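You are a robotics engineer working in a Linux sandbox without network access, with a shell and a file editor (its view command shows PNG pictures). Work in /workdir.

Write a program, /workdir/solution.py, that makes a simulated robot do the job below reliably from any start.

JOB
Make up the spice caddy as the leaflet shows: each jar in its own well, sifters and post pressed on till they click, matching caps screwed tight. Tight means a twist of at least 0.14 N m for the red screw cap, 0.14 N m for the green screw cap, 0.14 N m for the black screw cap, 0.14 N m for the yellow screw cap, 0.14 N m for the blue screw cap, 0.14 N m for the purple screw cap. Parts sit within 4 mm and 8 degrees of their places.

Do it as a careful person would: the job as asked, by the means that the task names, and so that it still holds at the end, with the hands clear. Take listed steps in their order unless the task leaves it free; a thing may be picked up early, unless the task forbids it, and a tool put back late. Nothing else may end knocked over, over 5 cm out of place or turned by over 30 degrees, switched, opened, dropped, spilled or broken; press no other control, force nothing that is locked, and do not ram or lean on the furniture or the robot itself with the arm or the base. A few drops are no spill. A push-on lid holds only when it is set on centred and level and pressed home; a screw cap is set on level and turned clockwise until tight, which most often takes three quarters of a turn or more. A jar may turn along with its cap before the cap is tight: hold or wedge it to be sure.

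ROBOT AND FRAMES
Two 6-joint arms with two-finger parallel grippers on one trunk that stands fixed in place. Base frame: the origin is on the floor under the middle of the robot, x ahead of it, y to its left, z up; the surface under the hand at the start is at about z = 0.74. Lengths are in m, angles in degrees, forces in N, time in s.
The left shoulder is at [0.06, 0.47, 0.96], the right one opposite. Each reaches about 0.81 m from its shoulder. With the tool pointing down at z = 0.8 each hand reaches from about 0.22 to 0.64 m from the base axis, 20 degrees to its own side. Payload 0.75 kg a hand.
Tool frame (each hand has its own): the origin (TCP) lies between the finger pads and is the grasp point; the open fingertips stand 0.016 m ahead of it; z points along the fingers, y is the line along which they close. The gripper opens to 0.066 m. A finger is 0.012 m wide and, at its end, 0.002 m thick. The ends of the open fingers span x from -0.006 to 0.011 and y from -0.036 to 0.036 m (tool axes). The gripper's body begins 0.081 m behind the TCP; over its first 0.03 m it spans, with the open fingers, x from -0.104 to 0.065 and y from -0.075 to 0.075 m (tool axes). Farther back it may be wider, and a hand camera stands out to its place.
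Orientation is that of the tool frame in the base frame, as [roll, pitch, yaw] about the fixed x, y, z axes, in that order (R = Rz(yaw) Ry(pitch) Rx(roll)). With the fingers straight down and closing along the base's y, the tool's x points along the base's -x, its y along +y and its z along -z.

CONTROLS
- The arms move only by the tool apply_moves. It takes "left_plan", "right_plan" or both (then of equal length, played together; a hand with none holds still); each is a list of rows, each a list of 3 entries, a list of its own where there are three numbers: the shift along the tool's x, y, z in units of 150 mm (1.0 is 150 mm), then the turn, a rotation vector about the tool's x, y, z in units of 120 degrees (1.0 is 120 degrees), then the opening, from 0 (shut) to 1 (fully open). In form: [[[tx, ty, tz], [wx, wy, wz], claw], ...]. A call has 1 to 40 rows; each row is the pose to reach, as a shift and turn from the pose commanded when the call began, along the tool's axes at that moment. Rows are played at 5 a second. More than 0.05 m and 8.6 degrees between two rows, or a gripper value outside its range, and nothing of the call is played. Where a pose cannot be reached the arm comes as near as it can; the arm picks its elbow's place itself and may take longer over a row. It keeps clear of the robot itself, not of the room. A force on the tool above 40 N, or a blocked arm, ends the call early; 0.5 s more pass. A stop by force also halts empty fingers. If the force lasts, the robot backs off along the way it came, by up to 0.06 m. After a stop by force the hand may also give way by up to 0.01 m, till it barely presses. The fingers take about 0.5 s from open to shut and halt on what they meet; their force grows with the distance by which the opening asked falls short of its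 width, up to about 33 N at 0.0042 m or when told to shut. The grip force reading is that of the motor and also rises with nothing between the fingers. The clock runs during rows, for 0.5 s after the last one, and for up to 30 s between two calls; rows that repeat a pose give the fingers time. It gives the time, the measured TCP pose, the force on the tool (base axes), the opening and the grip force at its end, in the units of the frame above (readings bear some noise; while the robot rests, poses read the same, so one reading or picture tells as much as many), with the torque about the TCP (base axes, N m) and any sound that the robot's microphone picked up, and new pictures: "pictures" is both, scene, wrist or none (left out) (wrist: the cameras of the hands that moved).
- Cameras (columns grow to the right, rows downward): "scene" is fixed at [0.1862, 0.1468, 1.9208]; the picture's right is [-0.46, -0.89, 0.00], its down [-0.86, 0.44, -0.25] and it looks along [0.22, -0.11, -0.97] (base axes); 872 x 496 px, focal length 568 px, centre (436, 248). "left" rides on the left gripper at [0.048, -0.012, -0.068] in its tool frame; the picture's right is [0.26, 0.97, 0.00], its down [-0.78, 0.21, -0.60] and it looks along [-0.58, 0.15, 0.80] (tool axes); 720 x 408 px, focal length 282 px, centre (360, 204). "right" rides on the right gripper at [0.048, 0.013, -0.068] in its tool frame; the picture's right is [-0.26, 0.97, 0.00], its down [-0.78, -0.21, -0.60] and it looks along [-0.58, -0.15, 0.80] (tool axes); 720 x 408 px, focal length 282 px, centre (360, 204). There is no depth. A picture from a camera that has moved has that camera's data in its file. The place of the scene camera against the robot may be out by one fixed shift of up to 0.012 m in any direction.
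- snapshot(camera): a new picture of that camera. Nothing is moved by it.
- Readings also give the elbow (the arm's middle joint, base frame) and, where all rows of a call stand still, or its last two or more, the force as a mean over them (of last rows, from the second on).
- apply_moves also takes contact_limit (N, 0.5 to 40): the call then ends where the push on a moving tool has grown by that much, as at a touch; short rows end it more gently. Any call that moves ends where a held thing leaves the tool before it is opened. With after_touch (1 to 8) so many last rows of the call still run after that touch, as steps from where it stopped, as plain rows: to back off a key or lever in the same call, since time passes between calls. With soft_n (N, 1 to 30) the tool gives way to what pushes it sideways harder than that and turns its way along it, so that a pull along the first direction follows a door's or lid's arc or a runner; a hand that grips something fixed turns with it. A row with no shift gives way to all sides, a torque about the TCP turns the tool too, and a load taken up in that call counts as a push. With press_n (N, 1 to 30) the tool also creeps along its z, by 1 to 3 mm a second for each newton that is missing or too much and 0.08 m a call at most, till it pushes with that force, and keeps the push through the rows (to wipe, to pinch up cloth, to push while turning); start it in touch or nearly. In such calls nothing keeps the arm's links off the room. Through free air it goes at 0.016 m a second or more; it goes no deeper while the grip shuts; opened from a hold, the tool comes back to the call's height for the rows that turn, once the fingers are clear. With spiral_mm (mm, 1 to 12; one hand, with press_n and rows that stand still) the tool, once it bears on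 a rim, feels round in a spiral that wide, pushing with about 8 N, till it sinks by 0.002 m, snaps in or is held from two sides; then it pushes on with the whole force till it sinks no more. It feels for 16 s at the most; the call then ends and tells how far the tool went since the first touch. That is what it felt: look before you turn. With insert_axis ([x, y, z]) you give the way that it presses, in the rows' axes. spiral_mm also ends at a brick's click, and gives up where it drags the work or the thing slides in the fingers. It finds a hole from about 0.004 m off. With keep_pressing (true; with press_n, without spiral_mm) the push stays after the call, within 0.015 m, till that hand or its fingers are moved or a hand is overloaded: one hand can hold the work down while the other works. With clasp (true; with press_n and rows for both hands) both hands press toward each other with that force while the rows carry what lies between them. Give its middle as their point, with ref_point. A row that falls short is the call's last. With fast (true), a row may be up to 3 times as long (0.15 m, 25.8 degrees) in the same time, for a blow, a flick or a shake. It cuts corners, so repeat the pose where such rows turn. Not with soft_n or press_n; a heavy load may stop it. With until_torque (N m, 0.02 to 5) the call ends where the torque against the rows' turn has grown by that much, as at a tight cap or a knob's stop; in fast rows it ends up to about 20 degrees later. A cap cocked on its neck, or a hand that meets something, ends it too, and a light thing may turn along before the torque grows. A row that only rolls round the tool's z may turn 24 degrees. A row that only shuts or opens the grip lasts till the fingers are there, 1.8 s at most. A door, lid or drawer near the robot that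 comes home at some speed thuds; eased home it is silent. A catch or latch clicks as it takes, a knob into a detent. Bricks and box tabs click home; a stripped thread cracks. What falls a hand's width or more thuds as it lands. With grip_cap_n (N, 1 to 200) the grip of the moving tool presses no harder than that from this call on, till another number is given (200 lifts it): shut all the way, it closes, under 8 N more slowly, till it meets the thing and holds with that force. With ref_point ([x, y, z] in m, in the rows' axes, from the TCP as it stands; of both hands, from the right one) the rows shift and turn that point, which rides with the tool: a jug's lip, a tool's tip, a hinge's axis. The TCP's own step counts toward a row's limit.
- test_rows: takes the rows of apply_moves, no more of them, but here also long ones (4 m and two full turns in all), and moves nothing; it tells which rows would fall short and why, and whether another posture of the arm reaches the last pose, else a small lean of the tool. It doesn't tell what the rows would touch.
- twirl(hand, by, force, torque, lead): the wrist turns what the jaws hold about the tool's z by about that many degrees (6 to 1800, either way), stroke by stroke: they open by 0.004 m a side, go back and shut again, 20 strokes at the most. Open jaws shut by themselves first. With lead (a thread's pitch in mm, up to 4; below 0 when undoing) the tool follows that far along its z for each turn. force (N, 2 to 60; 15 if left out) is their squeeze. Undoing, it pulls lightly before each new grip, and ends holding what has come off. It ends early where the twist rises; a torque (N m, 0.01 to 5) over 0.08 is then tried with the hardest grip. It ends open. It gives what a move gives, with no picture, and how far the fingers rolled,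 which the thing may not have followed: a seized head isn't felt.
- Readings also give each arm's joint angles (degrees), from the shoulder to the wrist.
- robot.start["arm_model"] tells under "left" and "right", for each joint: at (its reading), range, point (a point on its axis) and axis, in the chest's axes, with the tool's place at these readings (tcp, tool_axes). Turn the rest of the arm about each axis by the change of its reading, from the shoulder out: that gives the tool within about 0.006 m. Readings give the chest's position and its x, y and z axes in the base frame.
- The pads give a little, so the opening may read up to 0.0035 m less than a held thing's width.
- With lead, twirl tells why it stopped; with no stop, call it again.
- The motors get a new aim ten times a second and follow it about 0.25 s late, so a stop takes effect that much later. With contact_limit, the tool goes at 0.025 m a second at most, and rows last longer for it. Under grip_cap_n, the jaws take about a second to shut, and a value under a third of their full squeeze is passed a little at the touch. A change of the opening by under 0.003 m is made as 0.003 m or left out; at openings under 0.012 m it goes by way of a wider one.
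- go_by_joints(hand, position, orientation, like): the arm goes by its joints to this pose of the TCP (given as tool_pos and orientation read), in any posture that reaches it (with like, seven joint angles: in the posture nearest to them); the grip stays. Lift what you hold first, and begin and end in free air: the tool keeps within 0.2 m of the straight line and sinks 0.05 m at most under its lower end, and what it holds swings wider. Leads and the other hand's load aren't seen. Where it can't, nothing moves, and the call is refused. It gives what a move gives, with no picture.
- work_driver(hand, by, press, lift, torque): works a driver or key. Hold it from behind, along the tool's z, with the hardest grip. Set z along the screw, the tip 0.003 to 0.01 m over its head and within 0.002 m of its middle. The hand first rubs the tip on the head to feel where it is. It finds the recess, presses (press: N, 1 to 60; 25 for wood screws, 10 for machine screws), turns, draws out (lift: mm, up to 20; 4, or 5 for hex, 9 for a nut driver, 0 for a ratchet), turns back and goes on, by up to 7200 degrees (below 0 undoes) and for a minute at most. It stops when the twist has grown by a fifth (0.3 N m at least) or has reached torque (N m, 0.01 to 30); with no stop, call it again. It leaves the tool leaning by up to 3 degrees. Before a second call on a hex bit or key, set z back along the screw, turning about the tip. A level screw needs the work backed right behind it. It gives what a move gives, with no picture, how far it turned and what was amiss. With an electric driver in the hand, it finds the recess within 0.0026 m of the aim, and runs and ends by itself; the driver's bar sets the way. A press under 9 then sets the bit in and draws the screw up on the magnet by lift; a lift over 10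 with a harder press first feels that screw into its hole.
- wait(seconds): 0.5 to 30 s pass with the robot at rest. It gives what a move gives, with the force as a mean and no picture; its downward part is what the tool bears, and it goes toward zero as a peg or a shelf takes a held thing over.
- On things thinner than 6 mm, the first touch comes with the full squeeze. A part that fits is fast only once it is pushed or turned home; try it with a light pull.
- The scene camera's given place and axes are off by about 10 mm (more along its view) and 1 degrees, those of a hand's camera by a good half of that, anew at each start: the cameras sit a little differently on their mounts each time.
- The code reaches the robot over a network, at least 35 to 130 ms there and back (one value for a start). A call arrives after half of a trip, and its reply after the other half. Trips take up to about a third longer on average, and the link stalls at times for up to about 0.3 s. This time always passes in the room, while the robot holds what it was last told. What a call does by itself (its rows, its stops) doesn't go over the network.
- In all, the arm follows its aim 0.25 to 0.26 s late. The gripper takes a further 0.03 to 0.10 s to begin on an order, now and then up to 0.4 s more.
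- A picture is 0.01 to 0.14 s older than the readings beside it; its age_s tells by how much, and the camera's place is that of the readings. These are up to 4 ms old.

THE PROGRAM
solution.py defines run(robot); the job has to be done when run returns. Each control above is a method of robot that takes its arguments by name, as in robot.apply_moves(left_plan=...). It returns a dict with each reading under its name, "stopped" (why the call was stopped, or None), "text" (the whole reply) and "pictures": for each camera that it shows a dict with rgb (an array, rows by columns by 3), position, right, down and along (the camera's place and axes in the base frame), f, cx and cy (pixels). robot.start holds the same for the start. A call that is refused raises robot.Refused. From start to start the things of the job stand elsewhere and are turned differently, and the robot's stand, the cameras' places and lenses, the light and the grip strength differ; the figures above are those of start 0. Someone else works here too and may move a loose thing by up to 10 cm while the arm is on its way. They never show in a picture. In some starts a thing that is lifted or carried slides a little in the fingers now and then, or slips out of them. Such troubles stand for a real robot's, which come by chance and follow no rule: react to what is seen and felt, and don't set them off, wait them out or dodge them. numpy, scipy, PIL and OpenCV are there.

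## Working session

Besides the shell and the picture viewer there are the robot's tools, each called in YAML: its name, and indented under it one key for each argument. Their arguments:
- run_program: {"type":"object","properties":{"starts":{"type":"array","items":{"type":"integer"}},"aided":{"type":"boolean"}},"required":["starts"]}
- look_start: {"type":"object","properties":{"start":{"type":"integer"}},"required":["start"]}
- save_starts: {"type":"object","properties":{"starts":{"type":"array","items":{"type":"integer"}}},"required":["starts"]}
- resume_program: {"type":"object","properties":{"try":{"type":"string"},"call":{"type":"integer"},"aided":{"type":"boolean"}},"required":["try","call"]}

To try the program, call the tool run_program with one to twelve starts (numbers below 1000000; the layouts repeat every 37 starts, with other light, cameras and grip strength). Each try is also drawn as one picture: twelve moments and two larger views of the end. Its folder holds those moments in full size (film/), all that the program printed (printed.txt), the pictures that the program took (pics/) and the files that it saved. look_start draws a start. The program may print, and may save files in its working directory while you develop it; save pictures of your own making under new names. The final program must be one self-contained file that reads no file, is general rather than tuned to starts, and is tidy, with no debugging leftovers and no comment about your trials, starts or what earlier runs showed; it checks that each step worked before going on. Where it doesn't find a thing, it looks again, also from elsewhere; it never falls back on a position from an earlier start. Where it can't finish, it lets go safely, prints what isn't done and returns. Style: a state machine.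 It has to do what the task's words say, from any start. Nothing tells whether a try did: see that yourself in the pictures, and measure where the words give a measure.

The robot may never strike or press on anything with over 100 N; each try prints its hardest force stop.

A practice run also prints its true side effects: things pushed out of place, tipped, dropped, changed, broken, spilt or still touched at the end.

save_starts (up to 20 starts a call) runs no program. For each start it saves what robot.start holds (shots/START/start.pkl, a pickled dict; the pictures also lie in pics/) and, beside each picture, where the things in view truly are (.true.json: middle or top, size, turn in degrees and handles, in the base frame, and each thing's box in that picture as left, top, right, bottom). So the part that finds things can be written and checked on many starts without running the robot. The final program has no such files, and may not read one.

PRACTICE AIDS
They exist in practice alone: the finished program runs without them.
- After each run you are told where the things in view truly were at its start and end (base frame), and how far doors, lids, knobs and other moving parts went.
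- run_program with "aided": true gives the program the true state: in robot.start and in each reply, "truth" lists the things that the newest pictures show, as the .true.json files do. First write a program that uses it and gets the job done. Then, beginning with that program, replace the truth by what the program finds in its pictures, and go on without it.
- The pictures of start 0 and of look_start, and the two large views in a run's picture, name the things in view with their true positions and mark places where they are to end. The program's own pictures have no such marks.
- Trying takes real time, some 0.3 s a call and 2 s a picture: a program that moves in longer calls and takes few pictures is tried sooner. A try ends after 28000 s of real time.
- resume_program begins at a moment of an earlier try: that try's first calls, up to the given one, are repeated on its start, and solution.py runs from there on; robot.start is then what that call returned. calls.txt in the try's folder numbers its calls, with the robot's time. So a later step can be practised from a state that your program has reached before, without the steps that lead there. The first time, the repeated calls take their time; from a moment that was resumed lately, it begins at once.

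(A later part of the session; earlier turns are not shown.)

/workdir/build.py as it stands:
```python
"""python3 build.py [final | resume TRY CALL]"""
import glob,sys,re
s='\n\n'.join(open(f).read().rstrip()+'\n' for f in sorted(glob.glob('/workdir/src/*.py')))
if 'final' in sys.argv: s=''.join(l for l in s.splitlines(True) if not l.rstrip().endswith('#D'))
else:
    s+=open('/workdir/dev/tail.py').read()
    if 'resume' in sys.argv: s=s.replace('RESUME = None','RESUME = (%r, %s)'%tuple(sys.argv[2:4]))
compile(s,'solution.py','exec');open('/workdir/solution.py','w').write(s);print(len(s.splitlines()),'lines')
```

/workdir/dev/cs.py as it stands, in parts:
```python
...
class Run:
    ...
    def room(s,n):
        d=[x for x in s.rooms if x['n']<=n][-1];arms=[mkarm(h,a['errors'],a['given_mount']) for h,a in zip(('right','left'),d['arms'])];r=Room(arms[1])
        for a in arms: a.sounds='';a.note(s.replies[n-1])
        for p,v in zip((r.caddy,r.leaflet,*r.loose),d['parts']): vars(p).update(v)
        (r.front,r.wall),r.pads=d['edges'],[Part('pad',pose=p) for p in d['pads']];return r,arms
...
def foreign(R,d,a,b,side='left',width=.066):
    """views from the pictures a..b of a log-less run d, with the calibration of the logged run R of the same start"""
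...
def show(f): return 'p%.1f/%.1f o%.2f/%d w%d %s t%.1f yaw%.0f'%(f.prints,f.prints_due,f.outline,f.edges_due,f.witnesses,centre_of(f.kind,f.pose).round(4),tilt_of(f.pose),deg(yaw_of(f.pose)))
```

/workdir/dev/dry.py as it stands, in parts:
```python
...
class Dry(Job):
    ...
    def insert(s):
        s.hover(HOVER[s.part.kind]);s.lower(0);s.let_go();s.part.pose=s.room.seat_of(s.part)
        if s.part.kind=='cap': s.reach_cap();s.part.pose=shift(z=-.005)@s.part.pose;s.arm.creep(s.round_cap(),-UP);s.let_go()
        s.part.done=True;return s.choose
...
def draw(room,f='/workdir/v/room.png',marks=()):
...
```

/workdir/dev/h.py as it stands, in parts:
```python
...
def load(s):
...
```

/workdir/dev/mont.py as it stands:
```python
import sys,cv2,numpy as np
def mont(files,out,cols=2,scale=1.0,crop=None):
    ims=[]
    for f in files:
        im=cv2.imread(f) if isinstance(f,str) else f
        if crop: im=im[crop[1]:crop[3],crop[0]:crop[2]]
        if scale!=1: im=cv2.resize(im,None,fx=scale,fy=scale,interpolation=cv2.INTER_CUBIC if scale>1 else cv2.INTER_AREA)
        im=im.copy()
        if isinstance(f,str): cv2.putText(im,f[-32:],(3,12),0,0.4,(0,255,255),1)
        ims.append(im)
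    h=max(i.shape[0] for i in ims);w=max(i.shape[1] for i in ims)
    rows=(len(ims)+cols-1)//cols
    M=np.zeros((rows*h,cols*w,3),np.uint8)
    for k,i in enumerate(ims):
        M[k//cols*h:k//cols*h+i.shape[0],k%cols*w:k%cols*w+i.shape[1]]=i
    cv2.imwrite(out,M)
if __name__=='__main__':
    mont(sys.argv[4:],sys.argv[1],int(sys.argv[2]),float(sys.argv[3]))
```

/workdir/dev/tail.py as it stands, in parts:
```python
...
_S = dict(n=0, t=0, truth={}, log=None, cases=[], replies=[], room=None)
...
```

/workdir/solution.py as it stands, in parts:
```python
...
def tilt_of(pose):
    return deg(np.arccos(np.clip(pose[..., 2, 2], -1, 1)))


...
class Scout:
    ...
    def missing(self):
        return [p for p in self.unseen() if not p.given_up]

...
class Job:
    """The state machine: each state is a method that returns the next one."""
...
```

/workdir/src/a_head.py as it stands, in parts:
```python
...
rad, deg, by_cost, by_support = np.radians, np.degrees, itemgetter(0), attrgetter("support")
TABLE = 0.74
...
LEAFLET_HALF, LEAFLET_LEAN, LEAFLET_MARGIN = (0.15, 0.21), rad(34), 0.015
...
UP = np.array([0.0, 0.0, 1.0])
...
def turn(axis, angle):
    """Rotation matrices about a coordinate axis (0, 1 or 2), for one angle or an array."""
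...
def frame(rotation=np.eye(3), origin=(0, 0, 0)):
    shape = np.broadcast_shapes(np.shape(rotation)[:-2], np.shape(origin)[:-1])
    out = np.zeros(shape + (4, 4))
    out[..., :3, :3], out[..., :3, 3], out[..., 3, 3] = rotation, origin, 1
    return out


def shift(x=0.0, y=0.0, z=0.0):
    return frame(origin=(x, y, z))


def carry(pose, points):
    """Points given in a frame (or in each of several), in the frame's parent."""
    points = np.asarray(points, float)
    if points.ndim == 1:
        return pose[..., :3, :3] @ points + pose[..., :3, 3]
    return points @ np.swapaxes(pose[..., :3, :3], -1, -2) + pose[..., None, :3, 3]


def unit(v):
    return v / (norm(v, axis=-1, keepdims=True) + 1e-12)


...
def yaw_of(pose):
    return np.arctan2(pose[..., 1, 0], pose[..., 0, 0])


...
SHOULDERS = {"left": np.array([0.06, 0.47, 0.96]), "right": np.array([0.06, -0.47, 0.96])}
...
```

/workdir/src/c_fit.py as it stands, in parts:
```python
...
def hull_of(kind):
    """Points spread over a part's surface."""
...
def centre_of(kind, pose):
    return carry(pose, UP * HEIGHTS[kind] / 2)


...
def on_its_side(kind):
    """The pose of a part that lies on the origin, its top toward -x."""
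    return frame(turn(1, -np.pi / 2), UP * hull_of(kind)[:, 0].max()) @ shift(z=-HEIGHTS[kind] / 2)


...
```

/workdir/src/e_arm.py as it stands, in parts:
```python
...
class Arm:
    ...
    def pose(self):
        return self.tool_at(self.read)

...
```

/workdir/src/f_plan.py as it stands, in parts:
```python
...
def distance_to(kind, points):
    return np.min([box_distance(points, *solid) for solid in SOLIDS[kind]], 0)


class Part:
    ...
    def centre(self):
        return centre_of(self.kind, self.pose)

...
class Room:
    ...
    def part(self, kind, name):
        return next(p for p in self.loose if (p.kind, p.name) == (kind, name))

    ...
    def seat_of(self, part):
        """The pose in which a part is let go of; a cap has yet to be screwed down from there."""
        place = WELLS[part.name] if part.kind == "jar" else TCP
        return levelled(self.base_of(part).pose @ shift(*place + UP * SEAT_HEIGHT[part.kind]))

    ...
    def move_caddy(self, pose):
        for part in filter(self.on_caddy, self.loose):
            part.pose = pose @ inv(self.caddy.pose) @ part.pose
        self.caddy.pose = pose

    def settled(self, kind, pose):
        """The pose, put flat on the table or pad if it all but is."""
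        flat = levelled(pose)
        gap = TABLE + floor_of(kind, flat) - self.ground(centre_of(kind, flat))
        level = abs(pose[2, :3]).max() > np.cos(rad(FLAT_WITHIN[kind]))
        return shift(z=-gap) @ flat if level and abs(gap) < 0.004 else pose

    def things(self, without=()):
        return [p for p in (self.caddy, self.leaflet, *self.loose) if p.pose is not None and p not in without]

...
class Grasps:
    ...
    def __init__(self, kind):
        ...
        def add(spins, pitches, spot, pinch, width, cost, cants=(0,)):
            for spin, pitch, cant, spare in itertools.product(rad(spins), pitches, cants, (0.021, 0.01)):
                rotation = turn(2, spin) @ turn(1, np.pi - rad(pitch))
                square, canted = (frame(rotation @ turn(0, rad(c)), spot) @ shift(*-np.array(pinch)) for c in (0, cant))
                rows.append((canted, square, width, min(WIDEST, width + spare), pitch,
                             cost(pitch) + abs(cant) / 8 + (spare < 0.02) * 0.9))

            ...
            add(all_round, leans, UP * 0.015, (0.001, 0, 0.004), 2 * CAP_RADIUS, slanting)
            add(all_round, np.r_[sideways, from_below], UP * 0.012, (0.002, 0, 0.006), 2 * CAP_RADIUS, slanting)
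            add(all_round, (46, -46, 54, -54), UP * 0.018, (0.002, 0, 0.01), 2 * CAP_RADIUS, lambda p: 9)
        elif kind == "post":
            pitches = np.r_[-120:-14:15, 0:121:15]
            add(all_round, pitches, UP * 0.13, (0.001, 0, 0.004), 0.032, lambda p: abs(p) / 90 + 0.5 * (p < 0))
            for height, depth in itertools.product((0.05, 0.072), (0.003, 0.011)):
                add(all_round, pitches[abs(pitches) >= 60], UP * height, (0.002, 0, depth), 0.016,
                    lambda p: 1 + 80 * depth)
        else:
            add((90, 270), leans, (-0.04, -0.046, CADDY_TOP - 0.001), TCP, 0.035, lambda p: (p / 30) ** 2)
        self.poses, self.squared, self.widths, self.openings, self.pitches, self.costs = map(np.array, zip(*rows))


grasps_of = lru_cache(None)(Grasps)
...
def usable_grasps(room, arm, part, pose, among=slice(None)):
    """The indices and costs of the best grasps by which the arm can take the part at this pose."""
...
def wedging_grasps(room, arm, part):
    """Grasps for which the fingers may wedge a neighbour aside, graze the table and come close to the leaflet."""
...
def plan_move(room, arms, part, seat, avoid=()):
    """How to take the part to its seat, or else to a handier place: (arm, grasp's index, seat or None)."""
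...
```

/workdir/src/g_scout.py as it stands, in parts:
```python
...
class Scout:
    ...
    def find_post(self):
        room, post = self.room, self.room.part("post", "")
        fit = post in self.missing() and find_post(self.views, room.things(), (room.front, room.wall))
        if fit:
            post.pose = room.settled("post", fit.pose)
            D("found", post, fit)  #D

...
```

View /workdir/v/sheet.png

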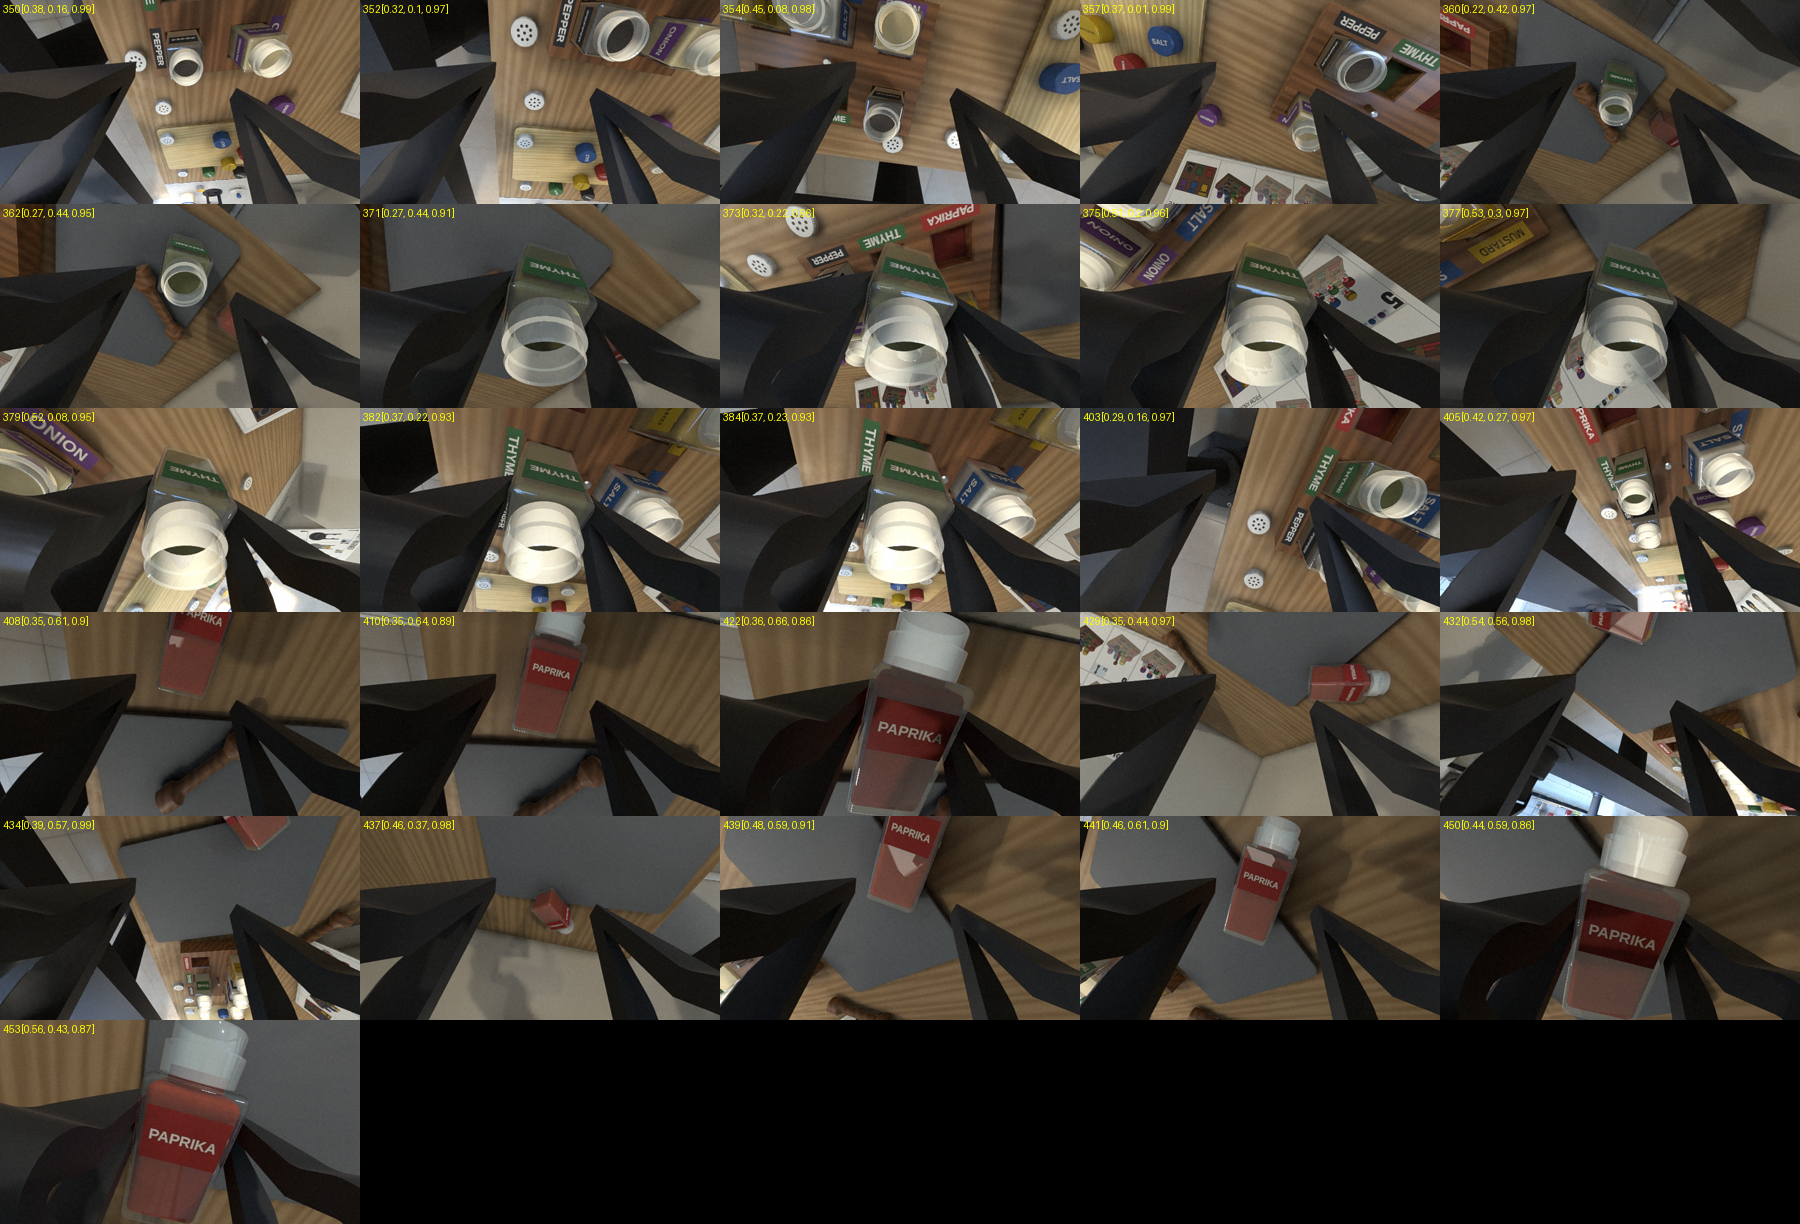

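```bash
cd /workdir; cp -r src src_bak_042; cat > dev/v5.py <<'E'
import sys;sys.path.insert(0,'/workdir/dev')
from dry import *
import cs
R=Run('032_start407');room,arms=R.room(10**6)
V=foreign(R,'042_start444',1509,1567);post=room.part('post','');post.pose=None
room.move_caddy(frame(turn(2,rad(-91)),(0.429,0.163,TABLE)))
print('leaflet',room.leaflet.pose[:2,3],deg(yaw_of(room.leaflet.pose)),room.front,room.wall)
f=find_post(V,room.things(),(room.front,room.wall));print(f and show(f),f.pose.round(3))
post.pose=room.settled('post',f.pose);post.done=False;post.last_seen=post.centre
pickle.dump(post.pose,open('/workdir/dev/p444.pkl','wb'))
print('ends in the leaflet frame',carry(inv(room.leaflet.pose)@post.pose,np.outer([0,.014,.072,.13,.144],UP)).round(3))
for a in arms: print(a.side,len(usable_grasps(room,a,post,post.pose)[0]),len(wedging_grasps(room,a,post)[0]))
draw(room)
E
timeout 400 python3 dev/v5.py
```

```text
Traceback (most recent call last):
  File "/workdir/dev/v5.py", line 4, in <module>
    R=Run('032_start407');room,arms=R.room(10**6)
                                    ~~~~~~^^^^^^^
  File "/workdir/dev/cs.py", line 38, in room
    for a in arms: a.sounds='';a.note(s.replies[n-1])
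                                      ~~~~~~~~~^^^^^
IndexError: list index out of range
```

```bash
cd /workdir; sed -i 's/R.room(10\*\*6)/R.room(len(R.replies))/' dev/v5.py; timeout 400 python3 dev/v5.py
```

```text
leaflet [0.7   0.064] 14.999999999999998 0.24703311768513472 0.6875790980609604Traceback (most recent call last):
  File "/workdir/dev/v5.py", line 8, in <module>
    f=find_post(V,room.things(),(room.front,room.wall));print(f and show(f),f.pose.round(3))
                                                                            ^^^^^^
AttributeError: 'NoneType' object has no attribute 'pose'
```

```bash
cd /workdir; cat > dev/v5.py <<'E'
import sys;sys.path.insert(0,'/workdir/dev')
from dry import *
import cs
R=Run('032_start407');room,arms=R.room(len(R.replies))
post=room.part('post','')
room.move_caddy(frame(turn(2,rad(-91)),(0.429,0.163,TABLE)))
j=json.load(open(glob.glob('/workdir/runs/042_start444/pics/000_scene.json')[0]))
def ground(px):
    ray=np.array(j['along'])+np.array(j['right'])*(px[0]-j['cx'])/j['f']+np.array(j['down'])*(px[1]-j['cy'])/j['f'];return j['position']+ray*(.756-j['position'][2])/ray[2]
a,b=[ground((150+(x-740)/2,20+(y-480)/2)) for x,y in((1024,660),(1000,588))];ax=unit(b-a);print(a,b,ax,deg(np.arctan2(ax[1],ax[0])),'corner',ground((150+(1020-740)/2,20+(637-480)/2)))
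post.pose=shift(.654,.288,TABLE)@frame(turn(2,np.arctan2(ax[1],ax[0])+np.pi))@on_its_side('post');post.done=False;post.last_seen=post.centre
print('ends in the leaflet frame',carry(inv(room.leaflet.pose)@post.pose,np.outer([0,.014,.072,.13,.144],UP)).round(3))
if __name__=='__main__':
    for a in arms: print(a.side,len(usable_grasps(room,a,post,post.pose)[0]),len(wedging_grasps(room,a,post)[0]))
    cs.D=print;post.failures=1;p=plan_move(room,arms,post,room.seat_of(post));print(p and grasps_of('post').poses[p[1]].round(3))
E
timeout 400 python3 dev/v5.py
python3 - <<'E'
from dev.ed import *
sub('f','''                    lambda p: 1 + 80 * depth)
''','''                    lambda p: 1 + 80 * depth)
            add(all_round, np.kron((75, 90, 105, 120, 135), (1, -1)), UP * 0.012, (0.002, 0, 0.005), 0.032, lambda p: 12)
''')
E
timeout 400 python3 dev/v5.py
```

```text
[0.54048107 0.47532077 0.756     ] [0.60028239 0.5537443  0.756     ] [0.60636428 0.79518699 0.        ] 52.67292127658269 corner [0.56167404 0.49648959 0.756     ]
ends in the leaflet frame [[-0.044  0.184  0.016]
 [-0.033  0.193  0.016]
 [ 0.013  0.228  0.016]
 [ 0.059  0.264  0.016]
 [ 0.07   0.272  0.016]]
right 0 0
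left 0 9
plans post [(11.2, 'left', 60, False)]
[[ 0.354 -0.707 -0.612  0.006]
 [-0.354 -0.707  0.612 -0.006]
 [-0.866  0.    -0.5    0.079]
 [ 0.     0.     0.     1.   ]]
[0.54048107 0.47532077 0.756     ] [0.60028239 0.5537443  0.756     ] [0.60636428 0.79518699 0.        ] 52.67292127658269 corner [0.56167404 0.49648959 0.756     ]
ends in the leaflet frame [[-0.044  0.184  0.016]
 [-0.033  0.193  0.016]
 [ 0.013  0.228  0.016]
 [ 0.059  0.264  0.016]
 [ 0.07   0.272  0.016]]
right 0 0
left 10 27
plans post [(20.8, 'left', -120, False)]
[[ 0.5    0.    -0.866  0.003]
 [ 0.     1.     0.     0.   ]
 [ 0.866  0.     0.5    0.008]
 [ 0.     0.     0.     1.   ]]
```

```bash
cd /workdir; cat > dev/v6.py <<'E'
"""a post that rolls till it meets something: is there a grasp, with and without the foot?"""
import sys;sys.path.insert(0,'/workdir/dev')
from dry import *
import cs
G=grasps_of('post');foot=(G.costs>=12)
runs=[d.split('/')[-1] for d in sorted(glob.glob('/workdir/runs/032_*'))];rng=np.random.default_rng(1);out=[]
for d in runs:
    R=Run(d);room,arms=R.room(len(R.replies));post=room.part('post','');post.done=False;n=0
    while n<14:
        c=np.array([rng.uniform(.33,.62),rng.uniform(.2,.6),TABLE]);h=rng.uniform(0,2*np.pi);way=turn(2,h)[:,1];hit=None
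        def at(s):
            P=shift(*c+way*s)@frame(turn(2,h))@on_its_side('post');return shift(z=room.ground(centre_of('post',P))-TABLE)@P
        def meets(P):
            H=carry(P,hull_of('post'));q=carry(inv(room.leaflet.pose),H)
            if H[:,1].max()>room.wall: return 'wall'
            if ((abs(q[:,1])<.21)&(q[:,0]>q[:,2]*np.tan(LEAFLET_LEAN))&(q[:,0]<.17)).any(): return 'leaflet'
            if distance_to('caddy',carry(inv(room.caddy.pose),H)).min()<0: return 'caddy'
            if centre_of('post',P)[0]<room.front: return 'floor'
        if meets(at(0)): continue
        for s in np.arange(0,rng.uniform(.1,.35),.002):
            hit=meets(at(s+.002))
            if hit: break
        if hit in(None,'floor'): continue
        n+=1;post.pose=at(s);post.last_seen=post.centre;res=[]
        for off in (np.inf,0):
            keep=G.costs.copy();G.costs[foot]+=off
            res.append('free' if any(len(usable_grasps(room,a,post,post.pose)[0]) for a in arms) else 'wedge' if any(len(wedging_grasps(room,a,post)[0]) for a in arms) else 'none');G.costs[:]=keep
        out.append((hit,*res))
        if res[1]=='none': print(d,hit,post.centre.round(3),'heading',round(deg(h)),'leaflet',carry(inv(room.leaflet.pose),post.centre).round(3)[:2],'reach %.2f'%norm((post.centre-SHOULDERS['left'])[:2]),flush=True)
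import collections
for k,v in sorted(collections.Counter(out).items()): print(k,v)
E
time OMP_NUM_THREADS=1 timeout 550 python3 dev/v6.py
```

```text
032_start406 caddy [0.503 0.284 0.756] heading 167 leaflet [-0.182  0.268] reach 0.48
032_start411 leaflet [0.793 0.337 0.756] heading 239 leaflet [0.016 0.246] reach 0.74
('caddy', 'free', 'free') 73
('caddy', 'none', 'none') 1
('caddy', 'wedge', 'wedge') 3
('leaflet', 'free', 'free') 16
('leaflet', 'none', 'free') 1
('leaflet', 'none', 'none') 1
('leaflet', 'wedge', 'wedge') 3
('wall', 'free', 'free') 70
real	4m47.546s
user	4m29.050s
sys	0m12.509s
```

```bash
cd /workdir; python3 build.py && cat >> solution.py <<'E'


# one-off: go on from a state in which only the post is left
_survey = Job.survey
def survey(s):
    nxt = _survey(s)
    for p in s.room.loose[:-1]:
        p.pose, p.done = s.room.seat_of(p), True
    return nxt
Job.survey = survey
_run1 = run
def run(robot):
    still = [[[0, 0, 0], [0, 0, 0], 1]]
    class Again:
        start = robot.apply_moves(left_plan=still, right_plan=still, pictures='wrist')
        Refused, apply_moves = robot.Refused, staticmethod(robot.apply_moves)
    _run1(Again)
E
python3 -c "import ast;ast.parse(open('/workdir/solution.py').read())"; diff src/f_plan.py src_bak_042/f_plan.py
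```

```text
2664 lines
274d273
<             add(all_round, np.kron((75, 90, 105, 120, 135), (1, -1)), UP * 0.012, (0.002, 0, 0.005), 0.032, lambda p: 12)
```

resume_program:
  try: "042_start444"
  call: 1505
  aided: true

```text
start 444: the simulator could not run this start; take another
```

```bash
cd /workdir; ls -la runs | tail -3; ls runs/043* 2>/dev/null | head; tail -12 runs/042_start444/calls.txt
```

```text
drwxr-xr-x   4 agent agent  4096 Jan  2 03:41 042_start446
drwxr-xr-x   4 agent agent  4096 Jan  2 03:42 042_start447
drwxr-xr-x   4 agent agent  4096 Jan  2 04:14 043_start444
calls.txt
dump.pkl
film
film.png
log.txt
pics
printed.txt
solution.py
1494 2094.2 s apply_moves
1495 2096.1 s apply_moves
1496 2096.9 s apply_moves
1497 2099.4 s apply_moves
1498 2100.1 s apply_moves
1499 2103.2 s apply_moves
1500 2104.0 s apply_moves
1501 2104.8 s apply_moves
1502 2105.7 s apply_moves
1503 2107.6 s apply_moves
1504 2108.6 s apply_moves
1505 2112.6 s apply_moves
```

```bash
cd /workdir; cat runs/043_start444/printed.txt; tail -3 runs/043_start444/calls.txt; grep -v "cal \|found .* \(jar\|cap\)\|^      " runs/043_start444/log.txt | cut -c1-200 | head -120
```

```text
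Setback with the caddy: the caddy is not to be seen
The spice caddy is made up.
1733 2561.5 s apply_moves
1734 2562.4 s apply_moves
1735 2564.8 s apply_moves
0 0 STATE choose caddy left
0 0 STATE survey caddy left
51 2229 TROUBLE caddy the caddy is not to be seen 
51 2229 STATE recover caddy left
53 2231 STATE choose caddy left
53 2231 STATE survey caddy left
114 2359 resync [ 0.6  0.1 -2.1 -0.5  0.7  0.2]
151 2435 room [0.247 0.687] 2 [0.708 0.032] 
151 2435 found post p0.0/0.0 o0.82/443 w5 [0.6584 0.2822 0.755 ] t89.7 #-1
151 2435 STATE choose caddy left
151 2435 STATE plan post left
151 2435 plans post [(8.9, 'left', 60, False)]
151 2435 STATE approach post left
156 2474  update post p0.0/0.0 o0.84/201 w2 [0.6584 0.2814 0.7544] t88.9 #0 moved [ 0.9 -1.5 -3.3]
157 2474 STATE take post left
163 2480   creep 22.9/2.5 8.6/4.1 3.9/2.6 3.8/2.4 1.5/1.4 0.8/0.5 [-4.  0.  2.]
164 2481  grip 0.0158
165 2482 STATE deliver post left
166 2483  hold post p0.0/0.0 o0.82/28 w1 [0.657  0.2794 0.7754] t90.2 #2 slid [-0.5  2.1  0.1 -1.3  0.2  2.1] 0.0156
168 2490  hold post p0.0/0.0 o0.84/26 w1 [0.5289 0.3801 0.8469] t0.3 #3 slid [ 0.1  0.2 -0.1 -0.4 -0.  -0.7] 0.0156
168 2490 STATE set_down post left
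175 2496   creep 8.4/1.9 4.2/1.5 1.6/0.4 1.6/0.4 1.6/0.4 1.7/0.2 1.6/0.2 [4. 2. 8.]
179 2500  update post p0.0/0.0 o0.90/90 w1 [0.5283 0.3807 0.8228] t0.9 #5 moved [0.2 0.2 0.5]
179 2500 STATE choose post left
179 2500 STATE plan post left
179 2500 plans post [(0.1, 'left', 0, True)]
179 2500 STATE approach post left
179 2500 route margin 0.0028 True 2 [0.023 0.044] [[0.53, 0.39, 0.83], [0.48, 0.4, 0.95]]
184 2509  update post p0.0/0.0 o0.83/243 w2 [0.529  0.3808 0.8226] t0.3 #6 moved [ 1.   1.2 -0.2]
185 2510 STATE take post left
191 2516   creep 29.4/1.9 15.0/0.2 6.9/1.5 4.9/0.4 2.9/0.7 -0.9/0.5 [-2.  1.  2.]
192 2518  grip 0.0304
193 2519 STATE deliver post left
194 2520  hold post p0.0/0.0 o0.81/104 w1 [0.5276 0.3808 0.8462] t0.6 #8 slid [-0.6 -0.5 -0.3  1.2 -0.6 -2.2] 0.0304
194 2520 STATE insert post left
198 2530  update caddy p3.5/3.5 o0.00/0 w2 [0.4313 0.1584 0.7583] t0.4 err[ 2 -5  0] tt0 #9 moved [-0.2 -0.1 -0.2]
200 2533  update caddy p4.0/6.0 o0.00/0 w3 [0.4313 0.1586 0.7581] t0.6 err[ 2 -4  0] tt0 #10 moved [ 0.1  0.3 -0.2]
202 2537  update caddy p6.0/8.0 o0.00/0 w4 [0.4312 0.1587 0.7581] t0.7 err[ 2 -4  0] tt0 #11 moved [-0.1  0.1  0. ]
204 2540  hold post p0.0/0.0 o0.66/103 w1 [0.4343 0.1584 0.9615] t0.1 #12 slid [-0.1 -0.1 -0.1  0.2 -0.2 -0.3] 0.0304
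207 2543   creep 12.4/1.6 6.5/1.7 1.8/1.7 [ 8. -5.  2.]
214 2550   creep 51.1/2.4 31.9/0.7 11.8/1.7 6.4/2.0 4.3/2.7 2.2/1.9 0.2/0.3 [-2.  2. -1.]
217 2552   creep 4.7/0.5 1.2/1.0 -0.0/0.7 [-2.  2.  2.]
222 2556   creep 10.9/1.8 5.9/0.5 3.2/0.3 3.0/0.4 2.9/2.1 [ 3. -2. 14.]
222 2556 STATE press_home post left
223 2557   press 9 [ 2.6 -1.9 14.6] 0.9099 
224 2558    !! snap None
224 2558   press 15 [ 1.3 -2.3 19.5] 0.909 snap
224 2558 STATE release post left
228 2562 STATE check post left
228 2562 STATE choose post left
229 2565 END real 266 cpu 74 rss 245
```

```bash
cd /workdir; grep -H "found post" runs/03[012]_*/log.txt | awk -F'[/: ]' '{print $2, $0}' | grep -E " t(8|9)[0-9]" | sed 's/ runs.*found post//' | cut -c1-110 | head -20
python3 build.py && cat >> solution.py <<'E'


# one-off: take the lying post by its foot right after the survey, put it down, stand it up, and stop
_choose2 = Job.choose
def choose(s):
    post, G = s.room.loose[-1], grasps_of('post')
    if not s.mapped or s.scout.missing():
        return _choose2(s)
    s.rounds += 1
    keep = _S.setdefault('costs', G.costs.copy())
    G.costs[:] = keep if post.moves else np.where(keep >= 12, keep, np.inf)
    if s.rounds > 9 or (post.moves and tilt_of(post.pose) < 10) or post.failures > 3:
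        return s.finish
    s.part, s.seat, s.avoid = post, None, ()
    return s.plan
Job.choose = choose
E
python3 -c "import ast;ast.parse(open('/workdir/solution.py').read())"
```

```text
030_start312 p0.0/0.0 o0.78/910 w9 [0.4112 0.2987 0.7613] t95.3 #-1
030_start313 p0.0/0.0 o0.93/757 w8 [0.4862 0.3221 0.7656] t89.7 #-1
030_start314 p0.0/0.0 o0.90/834 w10 [0.561  0.3603 0.7619] t95.2 #-1
030_start315 p0.0/0.0 o0.78/1041 w9 [0.4219 0.3183 0.7618] t85.4 #-1
030_start316 p0.0/0.0 o0.88/537 w5 [0.3374 0.3076 0.7617] t85.4 #-1
030_start317 p0.0/0.0 o0.59/530 w6 [0.5096 0.6026 0.7599] t85.6 #-1
030_start317 p0.0/0.0 o0.87/353 w4 [0.5093 0.5409 0.7602] t84.6 #-1
030_start318 p0.0/0.0 o0.87/637 w9 [0.4196 0.3853 0.7684] t90.1 #-1
030_start319 p0.0/0.0 o0.89/427 w7 [0.5892 0.22   0.7552] t90.6 #-1
030_start320 p0.0/0.0 o0.80/614 w7 [0.6509 0.4192 0.7616] t84.8 #-1
030_start321 p0.0/0.0 o0.86/609 w6 [0.5548 0.5065 0.7605] t84.7 #-1
030_start322 p0.0/0.0 o0.74/674 w7 [0.6194 0.499  0.7675] t90.0 #-1
030_start323 p0.0/0.0 o0.81/444 w7 [0.7044 0.5311 0.7553] t89.2 #-1
031_start324 p0.0/0.0 o0.65/625 w5 [0.6174 0.3538 0.7618] t84.9 #-1
031_start325 p0.0/0.0 o0.76/719 w7 [0.6065 0.5619 0.7613] t85.2 #-1
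031_start326 p0.0/0.0 o0.77/855 w8 [0.5869 0.5171 0.7608] t85.1 #-1
031_start327 p0.0/0.0 o0.91/612 w8 [0.3872 0.2806 0.7616] t94.9 #-1
031_start328 p0.0/0.0 o0.90/502 w6 [0.3187 0.2709 0.7609] t85.1 #-1
031_start329 p0.0/0.0 o0.86/636 w9 [0.5822 0.3185 0.7624] t94.8 #-1
031_start330 p0.0/0.0 o0.84/616 w7 [0.5882 0.2255 0.7558] t89.8 #-1
2664 lines
```

run_program:
  starts: [313,319,322,323]
  aided: true

```text
start 313: the program ran to its end; ended at 272 s after 137 calls; force stops 0; side effects: none; picture: runs/044_start313/film.png
truly, at the start (base frame, m): spice caddy middle [0.58, 0.038, 0.769], turned -78.0 degrees; square paprika jar middle [0.641, 0.294, 0.802], turned -169.0 degrees; square thyme jar middle [0.57, 0.23, 0.792], turned -8.0 degrees; square pepper jar middle [0.359, 0.166, 0.792], turned -36.0 degrees; square mustard jar middle [0.54, 0.437, 0.802], turned -81.0 degrees; square salt jar middle [0.622, 0.479, 0.802], turned 13.0 degrees; square onion jar middle [0.393, 0.492, 0.802], turned -88.0 degrees; sifter middle [0.356, -0.193, 0.756], turned 77.0 degrees; red screw cap middle [0.701, -0.301, 0.753], turned 63.0 degrees; sifter middle [0.367, -0.06, 0.746], turned -86.0 degrees; green screw cap middle [0.688, -0.43, 0.753], turned 156.0 degrees; sifter middle [0.606, -0.482, 0.746], turned -170.0 degrees; black screw cap middle [0.466, -0.359, 0.763], turned 102.0 degrees; sifter middle [0.537, -0.235, 0.756], turned 12.0 degrees; yellow screw cap middle [0.546, -0.369, 0.763], turned -90.0 degrees; sifter middle [0.362, -0.31, 0.756], turned -5.0 degrees
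truly, at the end (base frame, m): spice caddy middle [0.58, 0.038, 0.769], turned -78.0 degrees; square paprika jar middle [0.641, 0.294, 0.802], turned -169.0 degrees; square thyme jar middle [0.57, 0.23, 0.792], turned -8.0 degrees; square pepper jar middle [0.359, 0.166, 0.792], turned -36.0 degrees; square mustard jar middle [0.54, 0.437, 0.802], turned -81.0 degrees; square salt jar middle [0.622, 0.479, 0.802], turned 13.0 degrees; square onion jar middle [0.393, 0.492, 0.802], turned -88.0 degrees; sifter middle [0.356, -0.193, 0.756], turned 77.0 degrees; red screw cap middle [0.701, -0.301, 0.753], turned 63.0 degrees; sifter middle [0.367, -0.06, 0.746], turned -86.0 degrees; green screw cap middle [0.688, -0.43, 0.753], turned 156.0 degrees; sifter middle [0.606, -0.482, 0.746], turned -170.0 degrees; black screw cap middle [0.466, -0.359, 0.763], turned 102.0 degrees; sifter middle [0.537, -0.235, 0.756], turned 12.0 degrees; yellow screw cap middle [0.546, -0.369, 0.763], turned -90.0 degrees; sifter middle [0.362, -0.31, 0.756], turned -5.0 degrees
Not done: the onion jar (an earlier step is open)
Not done: the salt jar (an earlier step is open)
Not done: the mustard jar (an earlier step is open)
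Not done: the pepper jar (an earlier step is open)
Not done: the thyme jar (an earlier step is open)
Not done: the paprika jar (an earlier step is open)
Not done: the onion sifter (an earlier step is open)
Not done: the salt sifter (an earlier step is open)
Not done: the mustard sifter (an earlier step is open)
Not done: the pepper sifter (an earlier step is open)
Not done: the thyme sifter (an earlier step is open)
Not done: the paprika sifter (an earlier step is open)
Not done: the onion cap (an earlier step is open)
Not done: the salt cap (an earlier step is open)
Not done: the mustard cap (an earlier step is open)
Not done: the pepper cap (an earlier step is open)
Not done: the thyme cap (an earlier step is open)
Not done: the paprika cap (an earlier step is open)
Not done: the post (an earlier step is open)

start 319: the program ran to its end; ended at 276 s after 135 calls; force stops 0; side effects: none; picture: runs/044_start319/film.png
truly, at the start (base frame, m): spice caddy middle [0.528, 0.04, 0.769], turned -91.0 degrees; square paprika jar middle [0.334, 0.088, 0.792], turned -167.0 degrees; square thyme jar middle [0.339, 0.219, 0.762], turned 20.0 degrees; square pepper jar middle [0.478, 0.542, 0.792], turned -79.0 degrees; square mustard jar middle [0.528, 0.443, 0.802], turned -89.0 degrees; square salt jar middle [0.397, 0.226, 0.792], turned 60.0 degrees; square onion jar middle [0.596, 0.315, 0.802], turned -58.0 degrees; sifter middle [0.338, -0.247, 0.756], turned -102.0 degrees; red screw cap middle [0.369, -0.059, 0.753], turned 13.0 degrees; sifter middle [0.504, -0.492, 0.746], turned 150.0 degrees; green screw cap middle [0.421, -0.206, 0.763], turned 123.0 degrees; sifter middle [0.489, -0.135, 0.746], turned 69.0 degrees; black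 screw cap middle [0.402, -0.426, 0.759], turned 43.0 degrees; sifter middle [0.376, 0.014, 0.746], turned 76.0 degrees; yellow screw cap middle [0.496, -0.369, 0.763], turned -90.0 degrees; sifter middle [0.295, -0.128, 0.746], turned 83.0 degrees
truly, at the end (base frame, m): spice caddy middle [0.528, 0.04, 0.769], turned -91.0 degrees; square paprika jar middle [0.334, 0.088, 0.792], turned -167.0 degrees; square thyme jar middle [0.339, 0.219, 0.762], turned 20.0 degrees; square pepper jar middle [0.478, 0.542, 0.792], turned -79.0 degrees; square mustard jar middle [0.528, 0.443, 0.802], turned -89.0 degrees; square salt jar middle [0.397, 0.226, 0.792], turned 60.0 degrees; square onion jar middle [0.596, 0.315, 0.802], turned -58.0 degrees; sifter middle [0.338, -0.247, 0.756], turned -102.0 degrees; red screw cap middle [0.369, -0.059, 0.753], turned 13.0 degrees; sifter middle [0.504, -0.492, 0.746], turned 150.0 degrees; green screw cap middle [0.421, -0.206, 0.763], turned 123.0 degrees; sifter middle [0.489, -0.135, 0.746], turned 69.0 degrees; black screw cap middle [0.402, -0.426, 0.759], turned 43.0 degrees; sifter middle [0.376, 0.014, 0.746], turned 76.0 degrees; yellow screw cap middle [0.496, -0.369, 0.763], turned -90.0 degrees; sifter middle [0.295, -0.128, 0.746], turned 83.0 degrees
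Not done: the onion jar (an earlier step is open)
Not done: the salt jar (an earlier step is open)
Not done: the mustard jar (an earlier step is open)
Not done: the pepper jar (an earlier step is open)
Not done: the thyme jar (an earlier step is open)
Not done: the paprika jar (an earlier step is open)
Not done: the onion sifter (an earlier step is open)
Not done: the salt sifter (an earlier step is open)
Not done: the mustard sifter (an earlier step is open)
Not done: the pepper sifter (an earlier step is open)
Not done: the thyme sifter (an earlier step is open)
Not done: the paprika sifter (an earlier step is open)
Not done: the onion cap (an earlier step is open)
Not done: the salt cap (an earlier step is open)
Not done: the mustard cap (an earlier step is open)
Not done: the pepper cap (an earlier step is open)
Not done: the thyme cap (an earlier step is open)
Not done: the paprika cap (an earlier step is open)
Not done: the post (an earlier step is open)

start 322: the program ran to its end; ended at 361 s after 187 calls; force stops 0; side effects: none; picture: runs/044_start322/film.png
truly, at the start (base frame, m): spice caddy middle [0.533, 0.079, 0.769], turned -97.0 degrees; square paprika jar middle [0.368, 0.169, 0.792], turned 137.0 degrees; square thyme jar middle [0.46, 0.397, 0.802], turned 58.0 degrees; square pepper jar middle [0.357, 0.468, 0.802], turned 17.0 degrees; square mustard jar middle [0.548, 0.474, 0.802], turned -72.0 degrees; square salt jar middle [0.359, 0.001, 0.792], turned -169.0 degrees; square onion jar middle [0.579, 0.238, 0.782], turned -101.0 degrees; sifter middle [0.449, -0.205, 0.756], turned -18.0 degrees; red screw cap middle [0.671, -0.125, 0.753], turned 92.0 degrees; sifter middle [0.64, -0.377, 0.756], turned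 78.0 degrees; green screw cap middle [0.71, -0.336, 0.753], turned 103.0 degrees; sifter middle [0.446, -0.405, 0.756], turned -31.0 degrees; black screw cap middle [0.63, -0.464, 0.753], turned 21.0 degrees; sifter middle [0.531, -0.166, 0.752], turned 54.0 degrees; yellow screw cap middle [0.546, -0.369, 0.763], turned -90.0 degrees; sifter middle [0.428, -0.122, 0.746], turned -64.0 degrees
truly, at the end (base frame, m): spice caddy middle [0.533, 0.079, 0.769], turned -97.0 degrees; square paprika jar middle [0.368, 0.169, 0.792], turned 137.0 degrees; square thyme jar middle [0.46, 0.397, 0.802], turned 58.0 degrees; square pepper jar middle [0.357, 0.468, 0.802], turned 17.0 degrees; square mustard jar middle [0.393, 0.325, 0.802], turned -112.0 degrees; square salt jar middle [0.359, 0.001, 0.792], turned -169.0 degrees; square onion jar middle [0.579, 0.238, 0.782], turned -101.0 degrees; sifter middle [0.449, -0.205, 0.756], turned -18.0 degrees; red screw cap middle [0.671, -0.125, 0.753], turned 92.0 degrees; sifter middle [0.64, -0.377, 0.756], turned 78.0 degrees; green screw cap middle [0.71, -0.336, 0.753], turned 103.0 degrees; sifter middle [0.446, -0.405, 0.756], turned -31.0 degrees; black screw cap middle [0.63, -0.464, 0.753], turned 21.0 degrees; sifter middle [0.531, -0.166, 0.752], turned 54.0 degrees; yellow screw cap middle [0.546, -0.369, 0.763], turned -90.0 degrees; sifter middle [0.428, -0.122, 0.746], turned -64.0 degrees
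Not done: the onion jar (an earlier step is open)
Not done: the salt jar (an earlier step is open)
Not done: the mustard jar (an earlier step is open)
Not done: the pepper jar (an earlier step is open)
Not done: the thyme jar (an earlier step is open)
Not done: the paprika jar (an earlier step is open)
Not done: the onion sifter (an earlier step is open)
Not done: the salt sifter (an earlier step is open)
Not done: the mustard sifter (an earlier step is open)
Not done: the pepper sifter (an earlier step is open)
Not done: the thyme sifter (an earlier step is open)
Not done: the paprika sifter (an earlier step is open)
Not done: the onion cap (an earlier step is open)
Not done: the salt cap (an earlier step is open)
Not done: the mustard cap (an earlier step is open)
Not done: the pepper cap (an earlier step is open)
Not done: the thyme cap (an earlier step is open)
Not done: the paprika cap (an earlier step is open)
Not done: the post (an earlier step is open)

start 323: the program ran to its end; ended at 218 s after 100 calls; force stops 0; side effects: none; picture: runs/044_start323/film.png
truly, at the start (base frame, m): spice caddy middle [0.517, 0.073, 0.769], turned -90.0 degrees; square paprika jar middle [0.307, 0.266, 0.792], turned -19.0 degrees; square thyme jar middle [0.407, 0.555, 0.802], turned 69.0 degrees; square pepper jar middle [0.507, 0.273, 0.792], turned 19.0 degrees; square mustard jar middle [0.498, 0.504, 0.802], turned -81.0 degrees; square salt jar middle [0.336, 0.537, 0.802], turned -132.0 degrees; square onion jar middle [0.401, 0.408, 0.802], turned 10.0 degrees; sifter middle [0.372, 0.015, 0.746], turned -23.0 degrees; red screw cap middle [0.565, -0.204, 0.763], turned 12.0 degrees; sifter middle [0.54, -0.119, 0.753], turned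 -11.0 degrees; green screw cap middle [0.62, -0.102, 0.753], turned 11.0 degrees; sifter middle [0.742, -0.326, 0.746], turned -100.0 degrees; black screw cap middle [0.585, -0.413, 0.753], turned 155.0 degrees; sifter middle [0.319, -0.397, 0.746], turned 9.0 degrees; yellow screw cap middle [0.496, -0.319, 0.763], turned -90.0 degrees; sifter middle [0.508, -0.444, 0.746], turned 33.0 degrees
truly, at the end (base frame, m): spice caddy middle [0.517, 0.073, 0.769], turned -90.0 degrees; square paprika jar middle [0.307, 0.266, 0.792], turned -19.0 degrees; square thyme jar middle [0.407, 0.555, 0.802], turned 69.0 degrees; square pepper jar middle [0.507, 0.273, 0.792], turned 19.0 degrees; square mustard jar middle [0.498, 0.504, 0.802], turned -81.0 degrees; square onion jar middle [0.401, 0.408, 0.802], turned 10.0 degrees; sifter middle [0.372, 0.015, 0.746], turned -23.0 degrees; red screw cap middle [0.565, -0.204, 0.763], turned 12.0 degrees; sifter middle [0.54, -0.119, 0.753], turned -11.0 degrees; green screw cap middle [0.62, -0.102, 0.753], turned 11.0 degrees; sifter middle [0.742, -0.326, 0.746], turned -100.0 degrees; black screw cap middle [0.585, -0.413, 0.753], turned 155.0 degrees; sifter middle [0.319, -0.397, 0.746], turned 9.0 degrees; yellow screw cap middle [0.496, -0.319, 0.763], turned -90.0 degrees; sifter middle [0.508, -0.444, 0.746], turned 33.0 degrees; blue screw cap middle [0.423, -0.418, 0.753], turned -3.0 degrees
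Setback with the post: there is no way to take the post
Setback with the post: there is no way to take the post
Setback with the post: there is no way to take the post
Setback with the post: there is no way to take the post
Not done: the onion jar (an earlier step is open)
Not done: the salt jar (an earlier step is open)
Not done: the mustard jar (an earlier step is open)
Not done: the pepper jar (an earlier step is open)
Not done: the thyme jar (an earlier step is open)
Not done: the paprika jar (an earlier step is open)
Not done: the onion sifter (an earlier step is open)
Not done: the salt sifter (an earlier step is open)
Not done: the mustard sifter (an earlier step is open)
Not done: the pepper sifter (an earlier step is open)
Not done: the thyme sifter (an earlier step is open)
Not done: the paprika sifter (an earlier step is open)
Not done: the onion cap (an earlier step is open)
Not done: the salt cap (an earlier step is open)
Not done: the mustard cap (an earlier step is open)
Not done: the pepper cap (an earlier step is open)
Not done: the thyme cap (an earlier step is open)
Not done: the paprika cap (an earlier step is open)
Not done: the post (there is no way to take the post)
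```

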